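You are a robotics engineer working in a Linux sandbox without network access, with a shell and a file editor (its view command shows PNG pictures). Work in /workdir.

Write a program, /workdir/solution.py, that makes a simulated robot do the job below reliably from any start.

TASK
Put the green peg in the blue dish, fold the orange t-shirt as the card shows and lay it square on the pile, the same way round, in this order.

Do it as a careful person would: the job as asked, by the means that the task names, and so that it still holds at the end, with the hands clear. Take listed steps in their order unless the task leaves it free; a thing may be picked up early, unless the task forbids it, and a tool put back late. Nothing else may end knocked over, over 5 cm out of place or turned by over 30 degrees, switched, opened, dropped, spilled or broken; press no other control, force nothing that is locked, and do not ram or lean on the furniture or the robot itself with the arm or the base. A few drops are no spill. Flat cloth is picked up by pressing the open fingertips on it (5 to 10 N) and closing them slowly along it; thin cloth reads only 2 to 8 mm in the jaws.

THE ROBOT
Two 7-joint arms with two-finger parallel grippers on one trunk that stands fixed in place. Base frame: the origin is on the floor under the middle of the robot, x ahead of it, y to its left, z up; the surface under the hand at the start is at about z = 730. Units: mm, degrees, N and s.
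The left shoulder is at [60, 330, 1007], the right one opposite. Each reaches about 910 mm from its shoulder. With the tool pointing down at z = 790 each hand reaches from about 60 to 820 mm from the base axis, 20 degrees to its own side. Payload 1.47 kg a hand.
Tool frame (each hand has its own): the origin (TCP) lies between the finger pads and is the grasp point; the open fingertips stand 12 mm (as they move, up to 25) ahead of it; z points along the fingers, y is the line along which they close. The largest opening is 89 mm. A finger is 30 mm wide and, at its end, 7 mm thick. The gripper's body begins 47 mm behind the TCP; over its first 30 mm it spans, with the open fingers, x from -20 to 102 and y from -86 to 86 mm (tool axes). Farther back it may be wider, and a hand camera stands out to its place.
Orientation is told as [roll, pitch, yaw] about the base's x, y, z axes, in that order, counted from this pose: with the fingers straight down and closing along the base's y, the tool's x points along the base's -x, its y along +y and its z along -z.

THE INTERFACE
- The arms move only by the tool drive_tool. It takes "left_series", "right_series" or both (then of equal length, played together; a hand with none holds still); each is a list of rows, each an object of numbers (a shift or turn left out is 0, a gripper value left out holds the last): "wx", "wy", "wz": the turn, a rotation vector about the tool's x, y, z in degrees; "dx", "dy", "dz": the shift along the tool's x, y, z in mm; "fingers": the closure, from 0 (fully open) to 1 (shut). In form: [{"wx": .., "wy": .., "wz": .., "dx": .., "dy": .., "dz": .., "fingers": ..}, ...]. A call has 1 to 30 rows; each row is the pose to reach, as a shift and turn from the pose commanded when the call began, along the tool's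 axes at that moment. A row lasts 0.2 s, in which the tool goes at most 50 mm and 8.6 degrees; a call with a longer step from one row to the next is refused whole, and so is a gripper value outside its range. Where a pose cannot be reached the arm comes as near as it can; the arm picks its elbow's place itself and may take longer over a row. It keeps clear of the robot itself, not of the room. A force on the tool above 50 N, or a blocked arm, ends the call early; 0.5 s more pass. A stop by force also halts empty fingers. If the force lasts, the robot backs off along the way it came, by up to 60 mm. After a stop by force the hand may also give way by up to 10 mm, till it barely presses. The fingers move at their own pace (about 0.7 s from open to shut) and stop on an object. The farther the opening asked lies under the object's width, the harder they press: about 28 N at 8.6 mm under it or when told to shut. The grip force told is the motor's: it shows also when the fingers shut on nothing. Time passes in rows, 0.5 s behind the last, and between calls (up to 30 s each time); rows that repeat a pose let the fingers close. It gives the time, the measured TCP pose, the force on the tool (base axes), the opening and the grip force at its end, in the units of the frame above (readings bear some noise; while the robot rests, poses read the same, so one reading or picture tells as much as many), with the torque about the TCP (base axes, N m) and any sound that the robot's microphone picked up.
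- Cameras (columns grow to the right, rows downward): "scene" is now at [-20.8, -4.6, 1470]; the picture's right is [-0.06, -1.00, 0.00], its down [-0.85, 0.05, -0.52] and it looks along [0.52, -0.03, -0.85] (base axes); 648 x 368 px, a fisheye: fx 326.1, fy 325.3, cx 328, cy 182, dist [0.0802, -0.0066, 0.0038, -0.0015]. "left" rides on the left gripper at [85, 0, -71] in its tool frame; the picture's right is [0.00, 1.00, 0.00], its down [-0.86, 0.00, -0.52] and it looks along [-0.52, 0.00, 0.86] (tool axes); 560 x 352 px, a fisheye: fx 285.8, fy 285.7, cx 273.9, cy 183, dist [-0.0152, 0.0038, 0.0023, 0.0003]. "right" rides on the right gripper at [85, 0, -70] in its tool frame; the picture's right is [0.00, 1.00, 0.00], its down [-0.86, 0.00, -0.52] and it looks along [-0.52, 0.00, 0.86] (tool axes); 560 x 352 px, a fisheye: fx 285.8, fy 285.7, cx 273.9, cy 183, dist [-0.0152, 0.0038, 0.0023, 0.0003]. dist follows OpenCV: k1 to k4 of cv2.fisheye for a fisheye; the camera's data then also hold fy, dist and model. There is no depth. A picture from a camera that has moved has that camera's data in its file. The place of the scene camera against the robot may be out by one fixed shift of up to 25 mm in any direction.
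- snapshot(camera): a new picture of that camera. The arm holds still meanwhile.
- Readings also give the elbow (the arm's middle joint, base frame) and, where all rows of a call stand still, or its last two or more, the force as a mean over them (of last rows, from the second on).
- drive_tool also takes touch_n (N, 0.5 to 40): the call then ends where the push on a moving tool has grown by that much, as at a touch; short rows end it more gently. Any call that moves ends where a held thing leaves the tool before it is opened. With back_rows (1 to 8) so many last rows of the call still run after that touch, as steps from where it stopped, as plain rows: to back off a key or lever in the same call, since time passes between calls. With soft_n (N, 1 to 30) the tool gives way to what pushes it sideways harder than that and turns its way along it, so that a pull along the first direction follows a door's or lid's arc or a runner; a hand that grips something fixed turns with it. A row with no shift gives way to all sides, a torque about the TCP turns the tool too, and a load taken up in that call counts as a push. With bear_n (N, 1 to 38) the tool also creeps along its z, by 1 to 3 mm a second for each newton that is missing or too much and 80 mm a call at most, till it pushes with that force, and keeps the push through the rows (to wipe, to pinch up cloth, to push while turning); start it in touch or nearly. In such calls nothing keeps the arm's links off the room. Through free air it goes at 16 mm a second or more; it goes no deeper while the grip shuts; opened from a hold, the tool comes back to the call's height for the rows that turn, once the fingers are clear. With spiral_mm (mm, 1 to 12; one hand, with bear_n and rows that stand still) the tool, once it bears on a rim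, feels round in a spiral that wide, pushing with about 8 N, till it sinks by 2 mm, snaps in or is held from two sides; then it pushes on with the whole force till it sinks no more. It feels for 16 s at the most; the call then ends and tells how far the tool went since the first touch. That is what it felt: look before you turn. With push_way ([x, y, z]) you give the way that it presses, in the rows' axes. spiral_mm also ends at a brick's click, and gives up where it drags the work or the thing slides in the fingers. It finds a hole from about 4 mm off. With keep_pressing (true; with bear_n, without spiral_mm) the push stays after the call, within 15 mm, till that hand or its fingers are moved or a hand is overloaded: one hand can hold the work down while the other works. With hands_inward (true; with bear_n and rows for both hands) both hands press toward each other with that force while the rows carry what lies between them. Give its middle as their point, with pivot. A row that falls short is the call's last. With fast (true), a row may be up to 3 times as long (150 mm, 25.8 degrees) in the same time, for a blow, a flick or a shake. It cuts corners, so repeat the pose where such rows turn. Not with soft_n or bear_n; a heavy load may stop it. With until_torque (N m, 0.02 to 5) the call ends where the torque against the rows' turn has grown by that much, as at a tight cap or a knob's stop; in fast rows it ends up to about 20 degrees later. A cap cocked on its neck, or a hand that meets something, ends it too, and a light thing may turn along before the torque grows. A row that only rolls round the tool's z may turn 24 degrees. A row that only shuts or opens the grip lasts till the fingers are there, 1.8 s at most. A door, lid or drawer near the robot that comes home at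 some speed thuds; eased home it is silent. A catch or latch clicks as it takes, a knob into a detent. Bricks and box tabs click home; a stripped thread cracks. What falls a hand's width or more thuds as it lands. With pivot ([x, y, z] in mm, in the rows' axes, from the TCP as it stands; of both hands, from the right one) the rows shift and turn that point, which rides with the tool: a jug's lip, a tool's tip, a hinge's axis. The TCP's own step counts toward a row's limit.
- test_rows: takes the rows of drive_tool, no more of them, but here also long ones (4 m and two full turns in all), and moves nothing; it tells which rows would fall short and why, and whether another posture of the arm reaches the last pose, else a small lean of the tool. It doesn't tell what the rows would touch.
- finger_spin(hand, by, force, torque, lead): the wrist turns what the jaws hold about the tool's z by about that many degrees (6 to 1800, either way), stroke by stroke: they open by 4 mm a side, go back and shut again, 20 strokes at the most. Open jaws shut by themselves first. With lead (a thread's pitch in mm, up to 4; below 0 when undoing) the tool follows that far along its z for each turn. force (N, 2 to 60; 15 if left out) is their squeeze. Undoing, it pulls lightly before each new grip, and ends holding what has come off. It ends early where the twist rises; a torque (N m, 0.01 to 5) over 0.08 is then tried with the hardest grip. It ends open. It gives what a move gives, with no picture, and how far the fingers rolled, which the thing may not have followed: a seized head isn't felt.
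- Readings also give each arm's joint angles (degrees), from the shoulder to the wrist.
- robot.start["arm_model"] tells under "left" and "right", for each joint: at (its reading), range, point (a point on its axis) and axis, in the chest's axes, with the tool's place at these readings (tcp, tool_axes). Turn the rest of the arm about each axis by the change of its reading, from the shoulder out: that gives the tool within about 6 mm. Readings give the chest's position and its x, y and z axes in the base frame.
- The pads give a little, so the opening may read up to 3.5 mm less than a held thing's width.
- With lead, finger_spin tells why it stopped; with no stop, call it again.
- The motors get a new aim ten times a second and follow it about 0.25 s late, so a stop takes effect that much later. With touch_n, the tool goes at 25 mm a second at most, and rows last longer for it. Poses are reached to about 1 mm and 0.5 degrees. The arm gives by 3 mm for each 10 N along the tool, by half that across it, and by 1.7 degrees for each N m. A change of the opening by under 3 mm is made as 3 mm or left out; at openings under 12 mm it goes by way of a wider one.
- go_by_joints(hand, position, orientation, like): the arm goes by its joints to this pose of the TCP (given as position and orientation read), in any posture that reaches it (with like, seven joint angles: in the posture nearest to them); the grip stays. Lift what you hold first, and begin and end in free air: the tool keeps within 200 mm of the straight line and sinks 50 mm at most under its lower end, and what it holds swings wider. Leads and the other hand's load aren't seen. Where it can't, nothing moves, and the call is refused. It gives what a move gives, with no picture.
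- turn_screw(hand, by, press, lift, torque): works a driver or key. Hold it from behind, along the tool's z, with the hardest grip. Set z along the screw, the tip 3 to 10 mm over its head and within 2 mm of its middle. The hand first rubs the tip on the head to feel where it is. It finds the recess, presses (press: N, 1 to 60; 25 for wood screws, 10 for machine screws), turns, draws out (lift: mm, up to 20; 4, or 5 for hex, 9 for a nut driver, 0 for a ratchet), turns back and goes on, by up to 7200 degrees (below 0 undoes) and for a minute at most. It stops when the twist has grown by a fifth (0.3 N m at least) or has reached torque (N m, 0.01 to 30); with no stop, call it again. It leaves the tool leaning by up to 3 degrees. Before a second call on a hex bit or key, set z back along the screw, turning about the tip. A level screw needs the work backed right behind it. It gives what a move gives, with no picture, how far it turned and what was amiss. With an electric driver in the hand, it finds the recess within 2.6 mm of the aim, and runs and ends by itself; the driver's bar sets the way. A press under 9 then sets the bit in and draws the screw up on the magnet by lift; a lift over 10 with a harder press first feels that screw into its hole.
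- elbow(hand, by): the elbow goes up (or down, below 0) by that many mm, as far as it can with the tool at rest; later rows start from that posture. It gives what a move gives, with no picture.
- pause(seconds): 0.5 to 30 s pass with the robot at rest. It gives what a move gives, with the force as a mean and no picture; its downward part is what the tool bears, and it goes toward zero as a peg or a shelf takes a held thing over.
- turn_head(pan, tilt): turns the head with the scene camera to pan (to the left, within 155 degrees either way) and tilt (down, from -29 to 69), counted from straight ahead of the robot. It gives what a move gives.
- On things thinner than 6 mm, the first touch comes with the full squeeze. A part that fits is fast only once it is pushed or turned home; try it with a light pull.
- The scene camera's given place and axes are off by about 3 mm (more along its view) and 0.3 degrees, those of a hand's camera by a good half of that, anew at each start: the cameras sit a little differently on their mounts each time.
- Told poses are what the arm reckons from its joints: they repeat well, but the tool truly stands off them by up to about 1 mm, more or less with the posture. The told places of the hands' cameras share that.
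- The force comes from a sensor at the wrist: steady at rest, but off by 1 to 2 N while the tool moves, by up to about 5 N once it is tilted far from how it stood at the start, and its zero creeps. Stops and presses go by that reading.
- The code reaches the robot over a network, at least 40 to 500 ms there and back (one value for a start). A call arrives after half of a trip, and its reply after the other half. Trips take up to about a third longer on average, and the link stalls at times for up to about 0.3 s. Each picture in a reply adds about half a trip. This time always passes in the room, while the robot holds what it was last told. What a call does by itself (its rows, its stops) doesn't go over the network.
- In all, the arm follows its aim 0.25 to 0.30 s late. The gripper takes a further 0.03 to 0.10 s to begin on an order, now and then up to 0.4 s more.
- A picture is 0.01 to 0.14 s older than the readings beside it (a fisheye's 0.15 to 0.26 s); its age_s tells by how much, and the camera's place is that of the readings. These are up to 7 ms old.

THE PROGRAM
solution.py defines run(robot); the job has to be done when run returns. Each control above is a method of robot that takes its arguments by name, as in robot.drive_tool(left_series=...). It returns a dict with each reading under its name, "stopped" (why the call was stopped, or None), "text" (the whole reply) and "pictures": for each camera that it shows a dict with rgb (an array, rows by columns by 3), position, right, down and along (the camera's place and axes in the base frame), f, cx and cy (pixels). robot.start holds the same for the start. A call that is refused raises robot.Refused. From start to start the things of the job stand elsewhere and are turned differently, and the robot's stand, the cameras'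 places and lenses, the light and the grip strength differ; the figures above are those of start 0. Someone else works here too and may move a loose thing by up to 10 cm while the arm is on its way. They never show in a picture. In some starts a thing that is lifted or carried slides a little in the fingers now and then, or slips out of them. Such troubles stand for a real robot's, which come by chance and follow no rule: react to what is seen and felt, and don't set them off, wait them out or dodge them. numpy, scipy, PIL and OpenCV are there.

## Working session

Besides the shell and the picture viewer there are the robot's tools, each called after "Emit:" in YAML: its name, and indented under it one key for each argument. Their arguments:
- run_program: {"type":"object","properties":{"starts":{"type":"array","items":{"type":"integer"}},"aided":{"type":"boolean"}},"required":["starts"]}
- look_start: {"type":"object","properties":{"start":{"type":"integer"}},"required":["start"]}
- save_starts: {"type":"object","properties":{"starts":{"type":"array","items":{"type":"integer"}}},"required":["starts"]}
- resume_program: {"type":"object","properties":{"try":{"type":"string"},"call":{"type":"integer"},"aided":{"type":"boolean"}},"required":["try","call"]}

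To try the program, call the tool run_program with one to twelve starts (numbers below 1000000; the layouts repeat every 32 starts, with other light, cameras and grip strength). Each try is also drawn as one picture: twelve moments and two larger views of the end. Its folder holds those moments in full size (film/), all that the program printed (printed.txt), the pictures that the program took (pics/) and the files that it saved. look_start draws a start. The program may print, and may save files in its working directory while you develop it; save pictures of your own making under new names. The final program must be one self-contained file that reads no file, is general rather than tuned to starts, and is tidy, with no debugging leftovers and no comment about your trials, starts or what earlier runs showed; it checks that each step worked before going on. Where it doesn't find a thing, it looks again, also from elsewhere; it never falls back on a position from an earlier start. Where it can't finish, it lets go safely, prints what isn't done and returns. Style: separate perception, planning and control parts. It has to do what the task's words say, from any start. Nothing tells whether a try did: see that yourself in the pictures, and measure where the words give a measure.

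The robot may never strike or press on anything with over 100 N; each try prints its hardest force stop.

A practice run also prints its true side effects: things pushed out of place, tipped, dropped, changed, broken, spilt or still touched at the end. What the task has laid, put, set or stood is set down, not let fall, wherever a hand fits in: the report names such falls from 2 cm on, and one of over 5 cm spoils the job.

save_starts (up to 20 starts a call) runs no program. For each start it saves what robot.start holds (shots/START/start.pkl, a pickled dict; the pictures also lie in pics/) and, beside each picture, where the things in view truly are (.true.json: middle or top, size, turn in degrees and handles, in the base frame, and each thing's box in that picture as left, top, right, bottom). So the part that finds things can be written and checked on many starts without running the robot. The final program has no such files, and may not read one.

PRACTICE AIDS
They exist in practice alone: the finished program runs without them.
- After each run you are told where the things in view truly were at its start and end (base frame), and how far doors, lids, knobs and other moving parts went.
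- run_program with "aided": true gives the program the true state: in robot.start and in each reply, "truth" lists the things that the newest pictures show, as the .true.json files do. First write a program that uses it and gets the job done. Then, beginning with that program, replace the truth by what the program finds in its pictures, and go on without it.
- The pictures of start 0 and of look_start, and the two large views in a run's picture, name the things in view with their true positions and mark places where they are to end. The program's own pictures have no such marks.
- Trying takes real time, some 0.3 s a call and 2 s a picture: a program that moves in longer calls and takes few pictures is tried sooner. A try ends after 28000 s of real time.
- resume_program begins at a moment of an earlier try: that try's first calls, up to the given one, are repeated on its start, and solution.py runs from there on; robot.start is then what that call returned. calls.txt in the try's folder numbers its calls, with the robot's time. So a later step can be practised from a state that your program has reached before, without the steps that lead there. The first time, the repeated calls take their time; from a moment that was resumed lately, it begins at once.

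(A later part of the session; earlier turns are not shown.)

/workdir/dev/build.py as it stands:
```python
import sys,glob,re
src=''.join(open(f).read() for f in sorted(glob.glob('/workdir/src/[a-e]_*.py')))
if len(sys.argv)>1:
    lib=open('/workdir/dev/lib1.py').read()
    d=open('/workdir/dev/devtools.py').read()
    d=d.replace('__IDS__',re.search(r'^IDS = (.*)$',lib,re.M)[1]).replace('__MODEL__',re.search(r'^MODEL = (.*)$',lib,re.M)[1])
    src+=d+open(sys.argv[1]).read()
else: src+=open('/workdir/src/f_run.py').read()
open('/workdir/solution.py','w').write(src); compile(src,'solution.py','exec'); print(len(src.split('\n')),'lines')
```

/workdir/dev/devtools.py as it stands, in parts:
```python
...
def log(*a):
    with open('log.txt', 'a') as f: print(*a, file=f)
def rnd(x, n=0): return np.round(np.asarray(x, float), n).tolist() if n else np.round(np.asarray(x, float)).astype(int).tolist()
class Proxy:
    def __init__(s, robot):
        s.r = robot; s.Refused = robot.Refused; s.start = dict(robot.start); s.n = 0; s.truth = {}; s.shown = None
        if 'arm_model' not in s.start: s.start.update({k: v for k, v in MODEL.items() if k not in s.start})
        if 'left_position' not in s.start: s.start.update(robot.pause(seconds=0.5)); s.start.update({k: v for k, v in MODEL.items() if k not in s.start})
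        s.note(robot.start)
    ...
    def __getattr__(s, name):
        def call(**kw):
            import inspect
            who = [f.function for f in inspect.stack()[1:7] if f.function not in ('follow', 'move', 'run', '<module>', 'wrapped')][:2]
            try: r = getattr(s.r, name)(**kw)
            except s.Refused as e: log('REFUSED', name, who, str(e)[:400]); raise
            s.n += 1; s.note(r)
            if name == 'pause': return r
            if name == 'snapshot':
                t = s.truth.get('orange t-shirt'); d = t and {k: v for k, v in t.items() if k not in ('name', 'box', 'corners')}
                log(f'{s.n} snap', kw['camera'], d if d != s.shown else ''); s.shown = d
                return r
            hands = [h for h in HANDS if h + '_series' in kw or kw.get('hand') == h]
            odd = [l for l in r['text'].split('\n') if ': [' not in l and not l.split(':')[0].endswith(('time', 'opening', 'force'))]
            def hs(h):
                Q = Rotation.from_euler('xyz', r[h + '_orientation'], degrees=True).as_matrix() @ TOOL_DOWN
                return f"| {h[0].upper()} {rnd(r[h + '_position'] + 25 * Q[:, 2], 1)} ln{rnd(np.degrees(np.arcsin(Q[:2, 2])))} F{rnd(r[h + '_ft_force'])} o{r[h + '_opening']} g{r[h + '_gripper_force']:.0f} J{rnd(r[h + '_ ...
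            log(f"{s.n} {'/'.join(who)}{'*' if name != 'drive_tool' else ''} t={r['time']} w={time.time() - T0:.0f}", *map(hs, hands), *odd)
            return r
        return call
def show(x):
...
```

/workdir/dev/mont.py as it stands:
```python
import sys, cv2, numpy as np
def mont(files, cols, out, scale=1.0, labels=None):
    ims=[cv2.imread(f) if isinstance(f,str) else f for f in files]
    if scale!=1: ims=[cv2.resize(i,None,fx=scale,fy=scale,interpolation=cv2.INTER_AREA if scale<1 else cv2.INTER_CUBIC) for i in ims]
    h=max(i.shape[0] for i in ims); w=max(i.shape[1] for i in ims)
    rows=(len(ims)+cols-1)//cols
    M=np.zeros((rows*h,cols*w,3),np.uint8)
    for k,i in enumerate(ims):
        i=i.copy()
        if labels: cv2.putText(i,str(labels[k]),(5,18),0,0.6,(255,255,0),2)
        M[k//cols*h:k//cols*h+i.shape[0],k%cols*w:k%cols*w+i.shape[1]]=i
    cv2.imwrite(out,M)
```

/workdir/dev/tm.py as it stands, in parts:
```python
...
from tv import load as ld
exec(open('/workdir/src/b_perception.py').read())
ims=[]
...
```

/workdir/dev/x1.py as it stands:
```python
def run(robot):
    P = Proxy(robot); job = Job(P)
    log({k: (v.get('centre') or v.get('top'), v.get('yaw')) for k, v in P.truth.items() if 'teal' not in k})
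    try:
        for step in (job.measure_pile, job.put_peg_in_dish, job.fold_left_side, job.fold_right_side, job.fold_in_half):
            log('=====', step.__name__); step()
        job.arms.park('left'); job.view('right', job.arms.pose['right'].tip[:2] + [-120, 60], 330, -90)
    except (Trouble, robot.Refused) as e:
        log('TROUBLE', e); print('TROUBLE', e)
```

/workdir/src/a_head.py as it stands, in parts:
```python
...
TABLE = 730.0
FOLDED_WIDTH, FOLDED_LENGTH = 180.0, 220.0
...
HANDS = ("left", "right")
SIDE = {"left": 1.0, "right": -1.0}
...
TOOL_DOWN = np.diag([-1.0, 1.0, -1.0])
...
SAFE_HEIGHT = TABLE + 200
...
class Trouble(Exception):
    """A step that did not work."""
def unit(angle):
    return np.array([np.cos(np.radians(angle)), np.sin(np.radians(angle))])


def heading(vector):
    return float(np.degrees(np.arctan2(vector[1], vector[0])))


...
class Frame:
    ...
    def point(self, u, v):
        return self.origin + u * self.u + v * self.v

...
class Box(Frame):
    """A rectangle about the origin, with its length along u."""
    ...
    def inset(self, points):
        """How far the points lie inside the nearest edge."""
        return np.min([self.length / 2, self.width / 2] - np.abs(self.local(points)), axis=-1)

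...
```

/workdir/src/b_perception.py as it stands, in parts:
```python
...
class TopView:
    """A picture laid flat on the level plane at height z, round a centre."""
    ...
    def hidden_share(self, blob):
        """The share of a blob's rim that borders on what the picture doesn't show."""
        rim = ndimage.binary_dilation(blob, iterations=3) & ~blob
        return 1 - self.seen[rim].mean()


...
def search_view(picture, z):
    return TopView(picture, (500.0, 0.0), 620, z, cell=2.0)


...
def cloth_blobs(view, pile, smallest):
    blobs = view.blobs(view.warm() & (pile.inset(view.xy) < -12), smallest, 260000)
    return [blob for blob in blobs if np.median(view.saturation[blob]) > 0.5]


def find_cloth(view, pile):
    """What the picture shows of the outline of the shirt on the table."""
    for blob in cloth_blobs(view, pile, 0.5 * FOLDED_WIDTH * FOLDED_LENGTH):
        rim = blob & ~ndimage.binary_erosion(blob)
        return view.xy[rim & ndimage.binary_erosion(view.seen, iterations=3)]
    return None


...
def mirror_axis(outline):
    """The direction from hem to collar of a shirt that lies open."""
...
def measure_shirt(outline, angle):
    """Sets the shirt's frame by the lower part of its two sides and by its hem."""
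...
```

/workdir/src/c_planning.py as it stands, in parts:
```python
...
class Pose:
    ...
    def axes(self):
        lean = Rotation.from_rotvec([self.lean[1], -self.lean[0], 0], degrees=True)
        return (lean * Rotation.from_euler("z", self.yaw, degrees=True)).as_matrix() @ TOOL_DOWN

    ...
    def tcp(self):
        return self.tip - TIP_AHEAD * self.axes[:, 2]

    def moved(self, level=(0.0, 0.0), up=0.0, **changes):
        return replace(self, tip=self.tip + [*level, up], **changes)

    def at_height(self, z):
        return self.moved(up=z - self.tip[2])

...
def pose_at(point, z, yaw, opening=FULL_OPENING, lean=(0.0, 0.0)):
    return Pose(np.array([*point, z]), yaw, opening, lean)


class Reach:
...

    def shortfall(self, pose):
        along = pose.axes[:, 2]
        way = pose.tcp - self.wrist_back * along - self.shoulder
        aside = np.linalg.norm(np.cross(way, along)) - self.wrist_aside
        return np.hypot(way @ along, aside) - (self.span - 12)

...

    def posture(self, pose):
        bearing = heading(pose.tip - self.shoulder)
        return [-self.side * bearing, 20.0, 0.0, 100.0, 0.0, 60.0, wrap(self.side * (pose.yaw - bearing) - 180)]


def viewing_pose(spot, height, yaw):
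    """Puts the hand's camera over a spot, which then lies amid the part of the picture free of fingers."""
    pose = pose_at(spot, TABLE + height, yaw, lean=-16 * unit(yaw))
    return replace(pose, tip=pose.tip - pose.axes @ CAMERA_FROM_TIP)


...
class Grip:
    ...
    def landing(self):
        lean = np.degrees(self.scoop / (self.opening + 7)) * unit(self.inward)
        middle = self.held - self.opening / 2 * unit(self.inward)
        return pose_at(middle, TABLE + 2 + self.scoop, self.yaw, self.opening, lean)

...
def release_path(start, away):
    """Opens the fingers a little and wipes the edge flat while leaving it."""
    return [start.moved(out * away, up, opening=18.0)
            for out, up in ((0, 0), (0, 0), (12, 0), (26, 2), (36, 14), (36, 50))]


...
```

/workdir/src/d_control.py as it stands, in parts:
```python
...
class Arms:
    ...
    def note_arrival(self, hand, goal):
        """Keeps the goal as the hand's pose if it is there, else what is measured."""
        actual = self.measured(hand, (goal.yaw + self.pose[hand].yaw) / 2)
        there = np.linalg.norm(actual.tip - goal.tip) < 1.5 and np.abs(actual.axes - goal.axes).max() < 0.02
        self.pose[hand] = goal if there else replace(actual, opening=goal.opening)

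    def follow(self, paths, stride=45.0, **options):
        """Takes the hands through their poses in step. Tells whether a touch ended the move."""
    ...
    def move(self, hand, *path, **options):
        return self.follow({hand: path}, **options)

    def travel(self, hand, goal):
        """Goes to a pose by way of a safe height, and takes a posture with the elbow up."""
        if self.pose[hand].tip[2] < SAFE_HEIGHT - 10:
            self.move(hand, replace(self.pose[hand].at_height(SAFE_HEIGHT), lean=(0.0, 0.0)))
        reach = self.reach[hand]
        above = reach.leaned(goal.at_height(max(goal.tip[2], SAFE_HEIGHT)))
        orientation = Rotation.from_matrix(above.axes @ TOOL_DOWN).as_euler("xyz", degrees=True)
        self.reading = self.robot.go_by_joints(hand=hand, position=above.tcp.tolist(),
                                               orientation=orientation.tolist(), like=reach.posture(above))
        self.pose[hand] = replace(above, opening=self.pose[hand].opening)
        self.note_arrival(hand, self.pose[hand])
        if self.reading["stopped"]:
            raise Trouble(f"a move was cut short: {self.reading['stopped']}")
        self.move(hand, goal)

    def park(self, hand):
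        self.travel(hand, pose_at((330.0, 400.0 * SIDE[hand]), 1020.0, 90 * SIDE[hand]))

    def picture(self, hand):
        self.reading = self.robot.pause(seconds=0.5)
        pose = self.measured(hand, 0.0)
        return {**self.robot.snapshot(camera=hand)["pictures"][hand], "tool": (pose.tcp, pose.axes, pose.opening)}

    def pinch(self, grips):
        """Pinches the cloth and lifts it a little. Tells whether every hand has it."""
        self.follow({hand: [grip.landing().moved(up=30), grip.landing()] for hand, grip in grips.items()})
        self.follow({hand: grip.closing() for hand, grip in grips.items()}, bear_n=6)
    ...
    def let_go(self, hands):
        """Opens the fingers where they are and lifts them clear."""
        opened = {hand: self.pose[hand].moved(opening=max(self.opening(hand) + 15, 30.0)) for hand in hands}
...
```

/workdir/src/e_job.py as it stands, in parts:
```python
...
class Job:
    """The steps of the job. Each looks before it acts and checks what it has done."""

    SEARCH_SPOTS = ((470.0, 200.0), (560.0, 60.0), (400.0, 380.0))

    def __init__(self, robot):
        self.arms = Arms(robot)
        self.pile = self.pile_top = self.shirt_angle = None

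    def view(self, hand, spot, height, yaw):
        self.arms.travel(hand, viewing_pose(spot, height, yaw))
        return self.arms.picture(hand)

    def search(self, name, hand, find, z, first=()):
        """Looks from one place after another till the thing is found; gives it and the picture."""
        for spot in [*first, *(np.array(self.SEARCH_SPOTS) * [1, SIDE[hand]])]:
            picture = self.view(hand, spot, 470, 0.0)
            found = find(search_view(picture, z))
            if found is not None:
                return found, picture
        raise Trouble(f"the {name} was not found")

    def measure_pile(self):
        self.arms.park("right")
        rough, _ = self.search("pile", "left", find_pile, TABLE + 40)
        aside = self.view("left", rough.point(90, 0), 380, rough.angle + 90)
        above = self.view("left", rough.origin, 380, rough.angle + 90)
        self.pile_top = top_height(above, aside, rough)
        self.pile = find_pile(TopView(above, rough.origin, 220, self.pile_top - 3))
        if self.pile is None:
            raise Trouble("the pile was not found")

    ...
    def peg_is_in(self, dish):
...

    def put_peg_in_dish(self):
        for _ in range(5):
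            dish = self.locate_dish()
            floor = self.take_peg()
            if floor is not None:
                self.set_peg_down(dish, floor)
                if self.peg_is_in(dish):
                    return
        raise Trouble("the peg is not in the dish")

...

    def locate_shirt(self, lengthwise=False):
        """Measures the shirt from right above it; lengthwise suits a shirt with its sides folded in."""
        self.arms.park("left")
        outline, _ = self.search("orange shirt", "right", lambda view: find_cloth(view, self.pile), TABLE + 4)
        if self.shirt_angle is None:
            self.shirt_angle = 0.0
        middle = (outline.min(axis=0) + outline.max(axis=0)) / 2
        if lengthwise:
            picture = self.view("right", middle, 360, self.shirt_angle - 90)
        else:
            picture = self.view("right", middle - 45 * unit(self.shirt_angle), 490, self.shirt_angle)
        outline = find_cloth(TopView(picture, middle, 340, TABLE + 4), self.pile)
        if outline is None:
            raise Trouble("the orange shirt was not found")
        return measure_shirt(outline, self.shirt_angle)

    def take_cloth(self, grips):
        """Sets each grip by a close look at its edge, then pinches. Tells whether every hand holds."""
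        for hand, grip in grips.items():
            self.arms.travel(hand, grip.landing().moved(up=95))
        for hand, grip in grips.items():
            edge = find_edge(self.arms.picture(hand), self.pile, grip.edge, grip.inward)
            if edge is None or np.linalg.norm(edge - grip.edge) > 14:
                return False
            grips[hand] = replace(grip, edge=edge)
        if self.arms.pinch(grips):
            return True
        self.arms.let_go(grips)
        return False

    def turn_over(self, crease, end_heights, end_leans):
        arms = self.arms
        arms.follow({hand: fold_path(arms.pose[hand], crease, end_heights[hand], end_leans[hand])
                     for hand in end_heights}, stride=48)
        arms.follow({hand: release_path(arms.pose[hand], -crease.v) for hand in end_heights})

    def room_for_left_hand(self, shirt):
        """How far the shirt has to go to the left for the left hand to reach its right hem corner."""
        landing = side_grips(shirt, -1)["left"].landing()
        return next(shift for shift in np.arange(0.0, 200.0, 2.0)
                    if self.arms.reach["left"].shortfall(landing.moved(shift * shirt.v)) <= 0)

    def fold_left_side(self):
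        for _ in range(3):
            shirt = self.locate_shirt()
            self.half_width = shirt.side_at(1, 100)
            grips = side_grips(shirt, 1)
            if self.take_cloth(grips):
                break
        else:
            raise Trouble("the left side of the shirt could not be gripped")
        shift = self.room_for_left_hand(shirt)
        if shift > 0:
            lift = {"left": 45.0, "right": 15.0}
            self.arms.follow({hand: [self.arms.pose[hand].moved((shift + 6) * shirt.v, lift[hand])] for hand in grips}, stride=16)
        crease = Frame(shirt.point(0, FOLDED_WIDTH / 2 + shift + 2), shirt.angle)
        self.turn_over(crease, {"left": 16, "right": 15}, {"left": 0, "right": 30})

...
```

```bash
cd /workdir; cat > dev/l.sh <<'EOF'
#!/bin/bash
# usage: l.sh run [from-pattern]  : compact log
f=$(ls -d /workdir/runs/$1* | tail -1)/log.txt
sed -n "/${2:-.}/,\$p" $f | grep -v "travel/view\|travel/park\|snap [a-z]* $" | cut -c1-${3:-250}
EOF
chmod +x dev/l.sh; dev/l.sh 007_start0; echo; dev/l.sh 007_start2 fold_left;echo; dev/l.sh 007_start7 fold_left
```

```text
{'green peg': ([325.0, -17.0, 738.0], 17.0), 'kid dish': ([727.0, 125.0, 735.0], -90.0), 'orange t-shirt': ([536.0, -215.0, 732.0], None), 'folded t-shirt': ([465.0, 165.0, 761.0], -95.0)}
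===== measure_pile
6 snap left {'centre': [536.0, -215.0, 732.0], 'top_z': 738.0, 'own_corners': [[304.0, -382.0, 732.0], [305.0, -49.0, 732.0], [651.0, 37.0, 733.0], [651.0, -468.0, 733.0]], 'lies_open': 1.0, 'neck': [739.0, -215.0, 732.0]}
   > find_pile Box [459.8, 163.0] a-3.4 219x176 
   > top_height 766.0 
   > find_pile Box [465.4, 161.8] a-3.7 223x180 
===== put_peg_in_dish
   > find_dish Box [722.0, 123.0] a-90.0 126x104 
   > find_dish Box [728.5, 121.5] a-90.0 129x101 
   > find_peg Box [321.5, -21.4] a18.8 85x25 
28 travel/take_peg* t=38.6 w=61 | L [321.5,-21.4,930.3] ln[0,0] F[0,0,0] o88.9 g0 J[52,-5,2,125,0,60,-108]
29 travel/take_peg t=40.0 w=64 | L [321.3,-21.0,825.1] ln[0,0] F[0,0,0] o42.5 g0 J[51,4,2,133,0,43,-108]
   > find_peg Box [322.5, -19.1] a17.3 84x21 
32 take_peg/put_peg_in_dish t=42.9 w=70 | L [322.9,-19.5,762.3] ln[0,0] F[0,0,0] o42.5 g0 J[50,12,3,136,-1,32,-109]
33 take_peg/put_peg_in_dish t=44.9 w=73 | L [322.6,-18.9,734.0] ln[0,0] F[0,0,0] o42.5 g0 J[50,16,3,136,-2,28,-108]
34 take_peg/put_peg_in_dish t=46.3 w=78 | L [322.7,-18.8,734.0] ln[0,0] F[0,0,1] o19.4 g28 J[50,16,3,136,-2,27,-108]
35 set_peg_down/put_peg_in_dish t=52.1 w=87 | L [728.5,121.6,775.1] ln[0,0] F[0,0,0] o19.4 g28 J[25,61,-15,53,14,68,-78]
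37 snap left {'centre': [536.0, -215.0, 732.0], 'top_z': 737.0, 'own_corners': [[304.0, -382.0, 732.0], [305.0, -49.0, 732.0], [651.0, 37.0, 733.0], [651.0, -468.0, 733.0]], 'lies_open': 1.0, 'neck': [739.0, -215.0, 732.0]}
   > dish_is_at True 
38 set_peg_down/put_peg_in_dish t=55.4 w=96 | L [728.0,121.9,755.7] ln[0,0] F[0,0,0] o19.4 g28 J[24,62,-15,54,14,66,-78]
39 set_peg_down/put_peg_in_dish t=58.2 w=99 | L [728.6,121.6,739.0] ln[0,0] F[0,0,1] o19.4 g27 J[24,64,-14,54,14,64,-78] stopped in row 10 (left hand): the force on the tool changed by as much as was asked; the commanded pose now lies on the row's li
40 let_go/set_peg_down t=60.2 w=103 | L [727.5,121.5,798.4] ln[0,0] F[0,0,0] o33.8 g0 J[24,59,-14,52,13,70,-78]
   > find_dish Box [728.5, 122.0] a-90.0 129x100 
   > find_peg Box [730.2, 121.8] a88.9 82x21 
===== fold_left_side
   > measure_shirt Shirt [302.0, -218.4] a-0.1 L447 left[166, 165]..[218, 196] right[-166, -165]..[-213, -225] tips[335, 257][334, -257] sh434 
57 travel/take_cloth* t=86.9 w=142 | L [637.4,27.7,930.8] ln[0,-2] F[0,0,0] o88.9 g0 J[27,37,0,67,2,75,26]
58 travel/take_cloth t=88.9 w=144 | L [637.2,27.6,828.3] ln[0,-2] F[0,0,0] o31.7 g0 J[27,41,0,77,2,61,26]
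59 travel/take_cloth* t=91.4 w=146 | R [324.2,-64.2,929.5] ln[0,-2] F[0,0,0] o88.9 g0 J[45,-16,1,135,-2,62,-133]
60 travel/take_cloth t=92.8 w=147 | R [323.9,-64.4,828.4] ln[0,-2] F[0,0,0] o32.0 g0 J[45,-6,1,144,-2,44,-133]
   > find_edge [637.5, 45.0] from [637.5, 38.0]
   > find_edge [324.1, -51.0] from [324.1, -53.0]
65 pinch/take_cloth t=98.4 w=159 | L [638.2,34.2,734.8] ln[0,-2] F[0,0,0] o31.7 g0 J[26,49,0,81,2,50,25] | R [323.8,-62.2,733.7] ln[0,-2] F[0,0,0] o32.0 g0 J[44,9,2,147,-4,26,-130]
66 pinch/take_cloth t=105.9 w=195 | L [638.8,18.0,731.4] ln[0,-3] F[1,0,6] o2.9 g3 J[27,50,1,79,2,50,26] | R [324.6,-75.3,731.7] ln[0,-2] F[0,1,6] o3.2 g8 J[43,8,1,149,-4,24,-132]
67 pinch/take_cloth t=106.9 w=201 | L [637.2,19.0,741.0] ln[0,-2] F[1,0,1] o2.9 g3 J[27,49,1,78,2,51,26] | R [324.0,-76.4,744.1] ln[0,-2] F[0,0,0] o2.9 g7 J[43,5,2,149,-4,27,-132]
68 fold_left_side/_run_code t=108.7 w=207 | L [636.9,76.2,786.8] ln[0,-2] F[0,0,0] o2.9 g3 J[23,40,0,86,3,53,21] | R [323.4,-18.9,758.7] ln[0,-2] F[0,0,0] o2.9 g8 J[46,9,4,140,-4,32,-126]
69 turn_over/fold_left_side t=112.4 w=222 | L [636.7,-226.4,746.2] ln[15,-14] F[1,0,0] o2.9 g3 J[44,70,1,46,-1,43,45] | R [323.9,-130.6,745.0] ln[0,30] F[0,0,0] o2.9 g7 J[107,-29,-93,168,6,4,-175]
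70 turn_over/fold_left_side t=114.6 w=233 | L [636.1,-261.2,792.4] ln[19,-18] F[1,0,-1] o18.0 g0 J[46,68,0,45,-2,40,47] | R [324.4,-166.7,794.8] ln[0,30] F[0,0,0] o18.0 g0 J[73,-38,-73,170,-18,22,-160]
===== fold_right_side
78 snap right {'centre': [530.0, -193.0, 734.0], 'top_z': 749.0, 'own_corners': [[299.0, -316.0, 732.0], [307.0, -144.0, 741.0], [638.0, -253.0, 741.0], [645.0, -404.0, 732.0]], 'lies_open': 0.75, 'neck': [732.0, -152.0, 732.0]}
   > measure_shirt Shirt [296.2, -195.6] a-1.4 L448 left[123, 121]..[121, 120] right[-123, -121]..[-164, -188] tips[210, 123][339, -210] sh425 
83 travel/take_cloth* t=138.1 w=256 | R [630.4,-402.9,930.4] ln[0,2] F[0,0,0] o88.9 g0 J[-13,21,6,91,0,68,-6]
84 travel/take_cloth t=139.5 w=257 | R [630.4,-402.6,828.3] ln[0,2] F[0,0,0] o31.7 g0 J[-13,27,6,100,0,53,-6]
REFUSED go_by_joints ['travel', 'take_cloth'] it found no way there; nothing moved
TROUBLE it found no way there; nothing moved

===== fold_left_side
   > measure_shirt Shirt [739.9, -115.7] an edge of the cloth is not in view 
TROUBLE an edge of the cloth is not in view

===== fold_left_side
   > measure_shirt Shirt [250.9, -265.1] a-0.2 L451 left[167, 167]..[227, 200] right[-167, -167]..[-214, -225] tips[337, 260][338, -260] sh438 
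57 travel/take_cloth* t=89.2 w=143 | L [588.7,-18.0,929.6] ln[0,-2] F[0,0,0] o88.7 g0 J[31,32,2,75,1,72,33]
58 travel/take_cloth t=90.7 w=146 | L [588.5,-17.6,828.4] ln[0,-2] F[0,0,0] o32.0 g0 J[31,37,2,85,0,57,32]
59 travel/take_cloth* t=93.2 w=148 | R [273.9,-109.6,929.8] ln[0,-2] F[0,0,0] o88.7 g0 J[47,-30,0,147,-2,65,-132]
60 travel/take_cloth t=94.6 w=149 | R [273.8,-109.1,828.4] ln[0,-2] F[0,0,0] o31.7 g0 J[47,-20,0,157,-2,45,-132]
   > find_edge [588.5, -8.0] from [588.5, -6.0]
   > find_edge [273.6, -98.2] from [273.6, -98.2]
65 pinch/take_cloth t=99.6 w=158 | L [588.9,-19.8,735.8] ln[0,-2] F[1,0,1] o32.0 g0 J[31,45,2,87,0,47,32] | R [273.9,-109.1,733.4] ln[0,-2] F[0,0,0] o31.7 g0 J[46,-1,1,160,-4,22,-130]
66 pinch/take_cloth t=107.0 w=195 | L [589.5,-33.6,731.6] ln[0,-2] F[0,0,6] o3.2 g4 J[32,47,2,84,0,48,34] | R [274.2,-122.2,731.9] ln[0,-2] F[0,1,6] o3.6 g6 J[45,-2,0,163,-5,21,-131]
67 pinch/take_cloth t=108.0 w=200 | L [588.2,-32.0,741.9] ln[0,-2] F[0,1,0] o2.9 g4 J[32,46,2,84,0,49,34] | R [272.9,-124.3,745.4] ln[0,-2] F[0,0,0] o3.2 g6 J[45,-6,0,163,-4,24,-132]
68 fold_left_side/_run_code t=110.3 w=210 | L [588.8,55.4,787.5] ln[0,-2] F[0,0,0] o2.9 g4 J[25,34,2,97,1,49,26] | R [274.3,-36.0,760.7] ln[0,-2] F[0,0,0] o3.6 g6 J[49,2,5,149,-3,31,-123]
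69 turn_over/fold_left_side t=113.9 w=225 | L [587.1,-240.7,747.0] ln[10,-11] F[0,0,0] o2.9 g3 J[46,68,3,49,-3,49,48] | R [273.5,-145.1,745.1] ln[0,30] F[0,-1,1] o3.2 g6 J[90,-30,-80,178,7,2,-176]
70 turn_over/fold_left_side t=116.2 w=234 | L [586.5,-277.4,797.7] ln[14,-16] F[0,0,0] o18.0 g0 J[48,66,2,47,-3,47,50] | R [272.7,-182.0,794.8] ln[0,30] F[0,-1,1] o18.4 g0 J[52,-46,-62,180,-20,28,-162]
===== fold_right_side
78 snap right {'centre': [484.0, -213.0, 734.0], 'top_z': 750.0, 'own_corners': [[254.0, -341.0, 732.0], [257.0, -159.0, 746.0], [587.0, -260.0, 746.0], [601.0, -425.0, 732.0]], 'lies_open': 0.77, 'neck': [686.0, -171.0, 732.0]}
   > measure_shirt Shirt [684.6, -215.4] an edge of the cloth is not in view 
TROUBLE an edge of the cloth is not in view
```

```bash
cd /workdir && python3 - <<'EOF'
import sys,glob,cv2; sys.path.insert(0,'dev')
from mont import mont
f=sorted(glob.glob('runs/007_start2/pics/*right.png'))[-2:]+sorted(glob.glob('runs/007_start7/pics/*right.png'))[-2:]+sorted(glob.glob('runs/007_start0/pics/*right.png'))[-2:]
print(f); mont([cv2.rotate(cv2.imread(x),cv2.ROTATE_180) for x in f],2,'/workdir/dev/m1.png')
EOF
```

```text
['runs/007_start2/pics/065_right.png', 'runs/007_start2/pics/070_right.png', 'runs/007_start7/pics/097_right.png', 'runs/007_start7/pics/101_right.png', 'runs/007_start0/pics/098_right.png', 'runs/007_start0/pics/103_right.png']
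```

View /workdir/dev/m1.png

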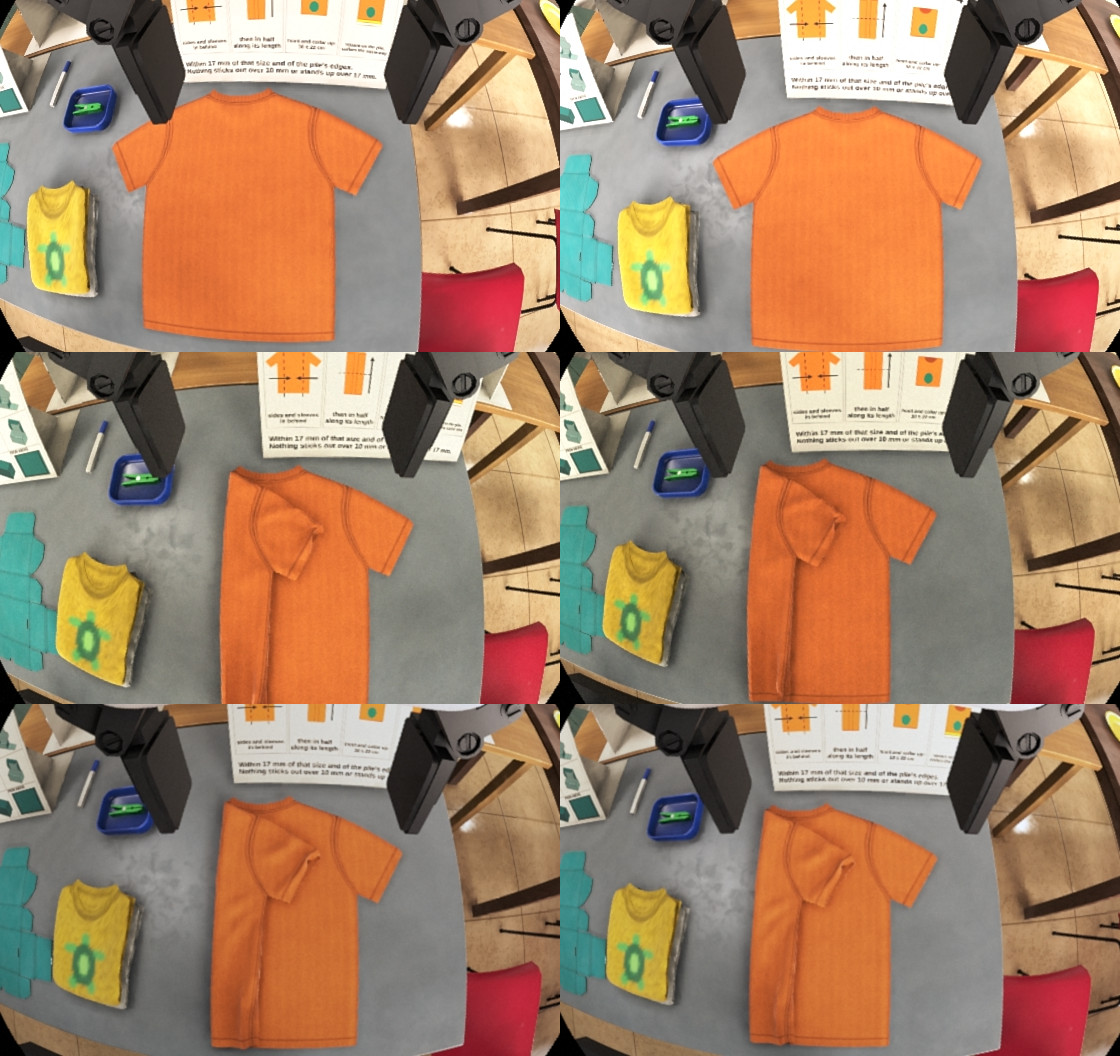

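```bash
cd /workdir && cat > dev/ed.py <<'EOF'
def sub(f,a,b):
    p='/workdir/'+f; s=open(p).read()
    assert s.count(a)==1,(f,s.count(a),a[:60])
    open(p,'w').write(s.replace(a,b))
def cut(f,a,b,new):
    """replace from the start of a up to (not including) b; b=None: to the end"""
    p='/workdir/'+f; s=open(p).read()
    i=s.index(a); j=len(s) if b is None else s.index(b,i+1)
    open(p,'w').write(s[:i]+new+s[j:])
EOF
python3 - <<'EOF'
import sys; sys.path.insert(0,'dev')
from ed import *
cut('src/c_planning.py','    def shortfall(self','    def posture','''    def wrist_distance(self, pose):
        along = pose.axes[:, 2]
        way = pose.tcp - self.wrist_back * along - self.shoulder
        return np.hypot(way @ along, np.linalg.norm(np.cross(way, along)) - self.wrist_aside)

    def reaches(self, pose):
        return self.span / 3 <= self.wrist_distance(pose) <= self.span - 12

    def leaned(self, pose):
        """The pose, with the fingers leaning from or to the shoulder as far as reaching it takes."""
        way = unit(heading(pose.tip - self.shoulder)) * np.sign(self.wrist_distance(pose) - self.span / 2)
        for lean in range(50):
            candidate = replace(pose, lean=pose.lean + lean * way)
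            if self.reaches(candidate):
                return candidate
        raise Trouble(f"the place {pose.tip.round()} is out of reach")

''')
sub('src/c_planning.py','lean=-16 * unit(yaw)','lean=-19 * unit(yaw)')
cut('src/d_control.py','    def travel(self','    def picture','''    def travel(self, hand, goal):
        """Goes to a pose by way of a safe height, with the elbow up. It crosses under the other arm low."""
        if self.pose[hand].tip[2] < SAFE_HEIGHT - 10:
            self.move(hand, replace(self.pose[hand].at_height(SAFE_HEIGHT), lean=(0.0, 0.0)))
        reach, side = self.reach[hand], SIDE[hand]
        entry = goal.moved((0.0, side * max(0.0, -100 - side * goal.tip[1])))
        above = reach.leaned(entry.at_height(max(goal.tip[2], SAFE_HEIGHT)))
        orientation = Rotation.from_matrix(above.axes @ TOOL_DOWN).as_euler("xyz", degrees=True)
        self.reading = self.robot.go_by_joints(hand=hand, position=above.tcp.tolist(),
                                               orientation=orientation.tolist(), like=reach.posture(above))
        self.pose[hand] = replace(above, opening=self.pose[hand].opening)
        self.note_arrival(hand, self.pose[hand])
        if self.reading["stopped"]:
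            raise Trouble(f"a move was cut short: {self.reading['stopped']}")
        self.move(hand, entry, goal)

    def withdraw(self, hands=HANDS):
        """Takes the hands up and out to their own sides."""
        paths = {}
        for hand in hands:
            pose, side = self.pose[hand], SIDE[hand]
            rest = pose_at((430.0, 380.0 * side), SAFE_HEIGHT + 70, side * np.clip(side * pose.yaw, 45, 300))
            paths[hand] = [pose.at_height(max(pose.tip[2], TABLE + 80)), rest]
        self.follow(paths)

''')
sub('src/b_perception.py','''    """What the picture shows of the outline of the shirt on the table."""
    for blob in cloth_blobs(view, pile, 0.5 * FOLDED_WIDTH * FOLDED_LENGTH):
        rim = blob & ~ndimage.binary_erosion(blob)
        return view.xy[rim & ndimage.binary_erosion(view.seen, iterations=3)]
''','''    """The outline of the shirt on the table, if the picture shows nearly all of it."""
    for blob in cloth_blobs(view, pile, 0.5 * FOLDED_WIDTH * FOLDED_LENGTH):
        if view.hidden_share(blob) < 0.08:
            return view.outline(blob & view.seen)
''')
sub('src/b_perception.py','return view.outline(blob & view.seen)','return view.outline(blob)')
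sub('src/e_job.py','''        self.arms.park("right")
        rough''','''        self.arms.withdraw(["right"])
        rough''')
sub('src/e_job.py','SEARCH_SPOTS = ((470.0, 200.0), (560.0, 60.0), (400.0, 380.0))','SEARCH_SPOTS = ((420.0, 200.0), (420.0, 60.0), (540.0, 150.0), (380.0, 350.0))')
sub('src/e_job.py','self.view(hand, spot, 470, 0.0)','self.view(hand, spot, 500, 0.0)')
sub('src/e_job.py','''                if self.peg_is_in(dish):
''','''                if self.peg_is_in(dish):
                    self.arms.withdraw(["left"])
''')
cut('src/e_job.py','    def locate_shirt','    def take_cloth','''    def locate_shirt(self, lengthwise=False):
        """Measures the shirt from right above it; lengthwise suits a shirt with its sides folded in."""
        if self.shirt is None:
            outline, _ = self.search("orange shirt", "right", lambda view: find_cloth(view, self.pile), TABLE + 4)
            self.shirt = measure_shirt(outline, mirror_axis(outline))
        for _ in range(3):
            middle, angle = self.shirt.point(self.shirt.length / 2, 0), self.shirt.angle
            if lengthwise:
                picture = self.view("right", middle, 370, angle - 90)
            else:
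                picture = self.view("right", middle - 60 * self.shirt.u, 500, angle)
            outline = find_cloth(TopView(picture, middle, 400, TABLE + 4), self.pile)
            if outline is None:
                outline, _ = self.search("orange shirt", "right", lambda view: find_cloth(view, self.pile), TABLE + 4)
            expected, self.shirt = self.shirt, measure_shirt(outline, angle)
            if np.linalg.norm(self.shirt.origin - expected.origin) < 60:
                break
        self.arms.withdraw(["right"])
        return self.shirt

''')
sub('src/e_job.py','self.pile = self.pile_top = self.shirt_angle = None','self.pile = self.pile_top = self.shirt = self.half_width = None')
sub('src/e_job.py','''        arms.follow({hand: release_path(arms.pose[hand], -crease.v) for hand in end_heights})
''','''        arms.follow({hand: release_path(arms.pose[hand], -crease.v) for hand in end_heights})
        arms.withdraw()
''')
sub('src/e_job.py','self.arms.reach["left"].shortfall(landing.moved(shift * shirt.v)) <= 0','self.arms.reach["left"].reaches(landing.moved(shift * shirt.v))')
sub('src/e_job.py','moved((shift + 6) * shirt.v','moved(shift * shirt.v')
sub('src/e_job.py','''            if edge is None or np.linalg.norm(edge - grip.edge) > 14:
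                return False
''','''            if edge is None or np.linalg.norm(edge - grip.edge) > 14:
                self.arms.withdraw()
                return False
''')
sub('src/e_job.py','''        self.arms.let_go(grips)
        return False''','''        self.arms.let_go(grips)
        self.arms.withdraw()
        return False''')
sub('dev/devtools.py','''*map(hs, hands), *odd)
''','''*map(hs, hands), *odd)
            if s.watch and name == 'drive_tool' and who[0] in s.watch: s.snapshot(camera='scene')
''')
sub('dev/devtools.py','s.n = 0;','s.n = 0; s.watch = ();')
sub('dev/devtools.py',"d = t and {k: v for k, v in t.items() if k not in ('name', 'box', 'corners')}","d = t and ' '.join(f'{k[:4]}{rnd(v, 2 if k == \"lies_open\" else 0)}'.replace(', ', ',') for k, v in t.items() if k not in ('name', 'box', 'corners'))")
sub('dev/l.sh','travel/park','withdraw/')
sub('dev/x1.py',"job = Job(P)","job = Job(P); P.watch = ('turn_over', 'fold_left_side')")
sub('dev/x1.py',"job.arms.park('left'); job.view('right', job.arms.pose['right'].tip[:2] + [-120, 60], 330, -90)","job.view('right', job.shirt.point(330, 0), 330, -90)")
EOF
python3 dev/build.py dev/x1.py
```

```text
847 lines
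```

Emit:
run_program:
  starts: [2,7,0]
  aided: true

```text
start 2: the program ran to its end; ended at 100 s after 61 calls; force stops 0; side effects: none; picture: runs/008_start2/film.png
truly, at the start (base frame, mm): green peg middle [474.0, 86.0, 738.0], turned -27.0 degrees; kid dish top [727.0, 225.0, 735.0], turned -90.0 degrees; orange t-shirt middle [536.0, -115.0, 732.0], its own corners (two of the hem, then the upper outer ends) [[304.0, -282.0, 732.0], [305.0, 51.0, 732.0], [651.0, 137.0, 733.0], [651.0, -368.0, 733.0]], the middle of its top edge [739.0, -115.0, 732.0], 100% lying open; folded t-shirt middle [450.0, 251.0, 761.0], turned -82.0 degrees; folded t-shirt middle [452.0, 248.0, 740.0], turned -85.0 degrees; teal mailer right inner wall middle [406.0, 427.0, 731.0], turned to -0.0 degrees (shut 90.0, open 0.0); teal mailer right wall top middle [406.0, 459.0, 731.0], turned to -0.0 degrees (shut 90.0, open 0.0); folding card middle [854.0, -200.0, 845.0], turned -92.0 degrees; teal mailer right outer wall middle [406.0, 492.0, 731.0], turned to -0.0 degrees (shut 90.0, open 0.0); blue dish middle [727.0, 225.0, 744.0], turned -90.0 degrees; teal mailer right back ear middle [486.0, 502.0, 731.0], turned to 0.0 degrees (shut 90.0, open 0.0); teal mailer right front ear middle [327.0, 503.0, 731.0], turned to -0.0 degrees (shut 90.0, open 0.0)
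truly, at the end (base frame, mm): green peg middle [729.0, 228.0, 743.0], turned 90.0 degrees; kid dish top [727.0, 225.0, 735.0], turned -90.0 degrees; orange t-shirt middle [536.0, -115.0, 732.0], its own corners (two of the hem, then the upper outer ends) [[304.0, -282.0, 732.0], [305.0, 51.0, 732.0], [651.0, 137.0, 733.0], [651.0, -368.0, 733.0]], the middle of its top edge [739.0, -115.0, 732.0], 100% lying open; folded t-shirt middle [450.0, 251.0, 761.0], turned -82.0 degrees; teal mailer right inner wall middle [406.0, 427.0, 731.0], turned to -0.0 degrees (shut 90.0, open 0.0); teal mailer right wall top middle [406.0, 459.0, 731.0], turned to -0.0 degrees (shut 90.0, open 0.0); teal mailer right outer wall middle [406.0, 492.0, 731.0], turned to -0.0 degrees (shut 90.0, open 0.0); folded t-shirt middle [452.0, 248.0, 740.0], turned -85.0 degrees; teal mailer right back ear middle [486.0, 502.0, 731.0], turned to 0.0 degrees (shut 90.0, open 0.0); teal mailer right front ear middle [327.0, 503.0, 731.0], turned to -0.0 degrees (shut 90.0, open 0.0); teal mailer right lid wing middle [567.0, 511.0, 731.0], turned to 0.0 degrees (shut 90.0, open 0.0); teal mailer middle [406.0, 605.0, 731.0], turned -90.0 degrees; teal mailer back wall middle [487.0, 605.0, 731.0], turned to -0.0 degrees (shut 90.0, open 0.0); teal mailer front wall middle [325.0, 605.0, 731.0], turned to 0.0 degrees (shut 90.0, open 0.0); teal mailer lid middle [567.0, 605.0, 731.0], turned to -0.0 degrees (shut 90.0, open 0.0); teal mailer tuck flap middle [642.0, 605.0, 731.0], turned to -0.0 degrees (shut 90.0, open 0.0)
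truly, parts that move: teal mailer right inner wall turns from 90 (shut) to 0 (open) degrees: -0 at the start, -0 to -0 on the way, -0 at the end; teal mailer right wall top turns from 90 (shut) to 0 (open) degrees: -0 at the start, -0 to -0 on the way, -0 at the end; teal mailer right outer wall turns from 90 (shut) to 0 (open) degrees: -0 at the start, -0 to -0 on the way, -0 at the end; teal mailer right back ear turns from 90 (shut) to 0 (open) degrees: 0 at the start, 0 to 0 on the way, 0 at the end; teal mailer right front ear turns from 90 (shut) to 0 (open) degrees: -0 at the start, -0 to -0 on the way, -0 at the end; teal mailer right lid wing turns from 90 (shut) to 0 (open) degrees: 0 at the start, 0 to 0 on the way, 0 at the end; teal mailer lid turns from 90 (shut) to 0 (open) degrees: -0 at the start, -0 to -0 on the way, -0 at the end; teal mailer back wall turns from 90 (shut) to 0 (open) degrees: -0 at the start, -0 to -0 on the way, -0 at the end
TROUBLE the orange shirt was not found

start 7: the program ran to its end; ended at 91 s after 57 calls; force stops 0; side effects: none; picture: runs/008_start7/film.png
truly, at the start (base frame, mm): green peg middle [403.0, -17.0, 738.0], turned 1.0 degrees; kid dish top [677.0, 75.0, 735.0], turned -90.0 degrees; orange t-shirt middle [486.0, -265.0, 732.0], its own corners (two of the hem, then the upper outer ends) [[255.0, -432.0, 732.0], [255.0, -99.0, 732.0], [601.0, -13.0, 733.0], [601.0, -517.0, 733.0]], the middle of its top edge [689.0, -265.0, 732.0], 100% lying open; folded t-shirt middle [412.0, 143.0, 761.0], turned -101.0 degrees; folded t-shirt middle [409.0, 131.0, 740.0], turned -103.0 degrees; folding card middle [808.0, -358.0, 845.0], turned -89.0 degrees; teal mailer right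 inner wall middle [356.0, 277.0, 731.0], turned to -0.0 degrees (shut 90.0, open 0.0); teal mailer right wall top middle [356.0, 309.0, 731.0], turned to -0.0 degrees (shut 90.0, open 0.0); blue dish middle [677.0, 75.0, 744.0], turned -90.0 degrees
truly, at the end (base frame, mm): green peg middle [676.0, 74.0, 743.0], turned 90.0 degrees; kid dish top [677.0, 75.0, 735.0], turned -90.0 degrees; orange t-shirt middle [486.0, -265.0, 732.0], its own corners (two of the hem, then the upper outer ends) [[255.0, -432.0, 732.0], [255.0, -99.0, 732.0], [601.0, -13.0, 733.0], [601.0, -517.0, 733.0]], the middle of its top edge [689.0, -265.0, 732.0], 100% lying open; teal mailer right back ear middle [436.0, 353.0, 731.0], turned to 0.0 degrees (shut 90.0, open 0.0); teal mailer back wall middle [437.0, 455.0, 731.0], turned to -0.0 degrees (shut 90.0, open 0.0); teal mailer right outer wall middle [356.0, 342.0, 731.0], turned to -0.0 degrees (shut 90.0, open 0.0); teal mailer right lid wing middle [517.0, 362.0, 731.0], turned to 0.0 degrees (shut 90.0, open 0.0); teal mailer right wall top middle [356.0, 309.0, 731.0], turned to -0.0 degrees (shut 90.0, open 0.0); teal mailer middle [356.0, 455.0, 731.0], turned -90.0 degrees; teal mailer lid middle [516.0, 455.0, 731.0], turned to -0.0 degrees (shut 90.0, open 0.0); teal mailer right inner wall middle [356.0, 277.0, 731.0], turned to -0.0 degrees (shut 90.0, open 0.0); teal mailer right front ear middle [276.0, 353.0, 731.0], turned to -0.0 degrees (shut 90.0, open 0.0); teal mailer front wall middle [275.0, 455.0, 731.0], turned to 0.0 degrees (shut 90.0, open 0.0); teal mailer left back ear middle [436.0, 557.0, 731.0], turned to 0.0 degrees (shut 90.0, open 0.0); teal mailer tuck flap middle [592.0, 455.0, 731.0], turned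 to -0.0 degrees (shut 90.0, open 0.0); teal mailer left lid wing middle [517.0, 548.0, 731.0], turned to 0.0 degrees (shut 90.0, open 0.0)
truly, parts that move: teal mailer right inner wall turns from 90 (shut) to 0 (open) degrees: -0 at the start, -0 to -0 on the way, -0 at the end; teal mailer right wall top turns from 90 (shut) to 0 (open) degrees: -0 at the start, -0 to -0 on the way, -0 at the end; teal mailer right back ear turns from 90 (shut) to 0 (open) degrees: 0 at the start, 0 to 0 on the way, 0 at the end; teal mailer right lid wing turns from 90 (shut) to 0 (open) degrees: 0 at the start, 0 to 0 on the way, 0 at the end; teal mailer right outer wall turns from 90 (shut) to 0 (open) degrees: -0 at the start, -0 to -0 on the way, -0 at the end; teal mailer lid turns from 90 (shut) to 0 (open) degrees: -0 at the start, -0 to -0 on the way, -0 at the end; teal mailer back wall turns from 90 (shut) to 0 (open) degrees: -0 at the start, -0 to -0 on the way, -0 at the end; teal mailer tuck flap turns from 90 (shut) to 0 (open) degrees: -0 at the start, -0 to -0 on the way, -0 at the end
TROUBLE the place [1010.  -34. 1112.] is out of reach

start 0: the program ran to its end; ended at 95 s after 61 calls; force stops 0; side effects: none; picture: runs/008_start0/film.png
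truly, at the start (base frame, mm): green peg middle [325.0, -17.0, 738.0], turned 17.0 degrees; kid dish top [727.0, 125.0, 735.0], turned -90.0 degrees; orange t-shirt middle [536.0, -215.0, 732.0], its own corners (two of the hem, then the upper outer ends) [[304.0, -382.0, 732.0], [305.0, -49.0, 732.0], [651.0, 37.0, 733.0], [651.0, -468.0, 733.0]], the middle of its top edge [739.0, -215.0, 732.0], 100% lying open; folded t-shirt middle [465.0, 165.0, 761.0], turned -95.0 degrees; folded t-shirt middle [463.0, 153.0, 740.0], turned -97.0 degrees; teal mailer right inner wall middle [406.0, 327.0, 731.0], turned to -0.0 degrees (shut 90.0, open 0.0); teal mailer right wall top middle [406.0, 359.0, 731.0], turned to -0.0 degrees (shut 90.0, open 0.0); teal mailer right outer wall middle [406.0, 392.0, 731.0], turned to -0.0 degrees (shut 90.0, open 0.0)
truly, at the end (base frame, mm): green peg middle [729.0, 126.0, 743.0], turned 89.0 degrees; kid dish top [727.0, 125.0, 735.0], turned -90.0 degrees; orange t-shirt middle [536.0, -215.0, 732.0], its own corners (two of the hem, then the upper outer ends) [[304.0, -382.0, 732.0], [305.0, -49.0, 732.0], [651.0, 37.0, 733.0], [651.0, -468.0, 733.0]], the middle of its top edge [739.0, -215.0, 732.0], 100% lying open; teal mailer right outer wall middle [406.0, 392.0, 731.0], turned to -0.0 degrees (shut 90.0, open 0.0); teal mailer right wall top middle [406.0, 359.0, 731.0], turned to -0.0 degrees (shut 90.0, open 0.0); teal mailer right inner wall middle [406.0, 327.0, 731.0], turned to -0.0 degrees (shut 90.0, open 0.0); teal mailer right back ear middle [486.0, 402.0, 731.0], turned to 0.0 degrees (shut 90.0, open 0.0); teal mailer right front ear middle [327.0, 403.0, 731.0], turned to -0.0 degrees (shut 90.0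, open 0.0); teal mailer middle [406.0, 505.0, 731.0], turned -90.0 degrees; teal mailer back wall middle [487.0, 505.0, 731.0], turned to -0.0 degrees (shut 90.0, open 0.0); teal mailer right lid wing middle [567.0, 411.0, 731.0], turned to 0.0 degrees (shut 90.0, open 0.0); teal mailer front wall middle [325.0, 505.0, 731.0], turned to 0.0 degrees (shut 90.0, open 0.0); folded t-shirt middle [465.0, 165.0, 761.0], turned -95.0 degrees; teal mailer lid middle [567.0, 505.0, 731.0], turned to -0.0 degrees (shut 90.0, open 0.0); folded t-shirt middle [463.0, 153.0, 740.0], turned -97.0 degrees; teal mailer left back ear middle [486.0, 607.0, 731.0], turned to 0.0 degrees (shut 90.0, open 0.0)
truly, parts that move: teal mailer right inner wall turns from 90 (shut) to 0 (open) degrees: -0 at the start, -0 to -0 on the way, -0 at the end; teal mailer right wall top turns from 90 (shut) to 0 (open) degrees: -0 at the start, -0 to -0 on the way, -0 at the end; teal mailer right outer wall turns from 90 (shut) to 0 (open) degrees: -0 at the start, -0 to -0 on the way, -0 at the end; teal mailer right lid wing turns from 90 (shut) to 0 (open) degrees: 0 at the start, 0 to 0 on the way, 0 at the end; teal mailer right back ear turns from 90 (shut) to 0 (open) degrees: 0 at the start, 0 to 0 on the way, 0 at the end; teal mailer lid turns from 90 (shut) to 0 (open) degrees: -0 at the start, -0 to -0 on the way, -0 at the end; teal mailer right front ear turns from 90 (shut) to 0 (open) degrees: -0 at the start, -0 to -0 on the way, -0 at the end; teal mailer back wall turns from 90 (shut) to 0 (open) degrees: -0 at the start, -0 to -0 on the way, -0 at the end
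TROUBLE the orange shirt was not found
```

```bash
cd /workdir && cat > dev/off.py <<'EOF'
import sys,glob,json; sys.path.insert(0,'/workdir/dev')
from mont import mont
exec(''.join(open(f).read() for f in sorted(glob.glob('/workdir/src/[a-c]_*.py'))))
def load(f,o=89):
    p=json.load(open(f[:-4]+'.json')); p['rgb']=cv2.imread(f)[...,::-1].copy()
    for k in ('position','right','down','along'): p[k]=np.array(p[k],float)
    if 'scene' not in f:
        r,d,a=(p[k] for k in ('right','down','along'))
        X=-0.86*d-0.52*a; Z=-0.52*d+0.86*a; Q=np.array([X/np.linalg.norm(X),r,Z/np.linalg.norm(Z)]).T
        p['tool']=(p['position']-Q@[85,0,-70.5],Q,o)
    return p
def files(run,cam): return sorted(glob.glob(f'/workdir/runs/{run}/pics/*{cam}.png'))
def draw(view,mask=None,box=None):
    im=np.uint8(view.rgb[...,::-1]).copy(); im[~view.seen]//=3
    if mask is not None: im[mask&~ndimage.binary_erosion(mask)]=(255,0,0)
    if box is not None: im[np.abs(box.inset(view.xy))<.6*view.cell]=(0,255,0)
    return im[::-1,::-1].copy()
EOF
python3 - <<'EOF'
exec(open('/workdir/dev/off.py').read())
ims=[]
for run,pile in (('008_start2',Box(np.array([450,251.]),8,223,180)),('008_start7',Box(np.array([412,143.]),-11,223,180)),('008_start0',Box(np.array([465,165.]),-5,223,180))):
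    for f in files(run,'right')[1:3]:
        v=search_view(load(f),734); B=cloth_blobs(v,pile,19000)
        print(f,[(b.sum()*4,round(v.hidden_share(b),2)) for b in B])
        ims.append(draw(v,B[0] if B else None)[60:-100,100:])
mont(ims,3,'/workdir/dev/m1.png',scale=.8)
EOF
```

```text
/workdir/runs/008_start2/pics/062_right.png [(np.int64(150672), np.float64(0.15))]
/workdir/runs/008_start2/pics/066_right.png [(np.int64(152836), np.float64(0.15))]
/workdir/runs/008_start7/pics/061_right.png [(np.int64(157872), np.float64(0.1))]
/workdir/runs/008_start7/pics/066_right.png [(np.int64(151804), np.float64(0.14))]
/workdir/runs/008_start0/pics/062_right.png [(np.int64(152136), np.float64(0.14))]
/workdir/runs/008_start0/pics/066_right.png [(np.int64(143628), np.float64(0.17))]
```

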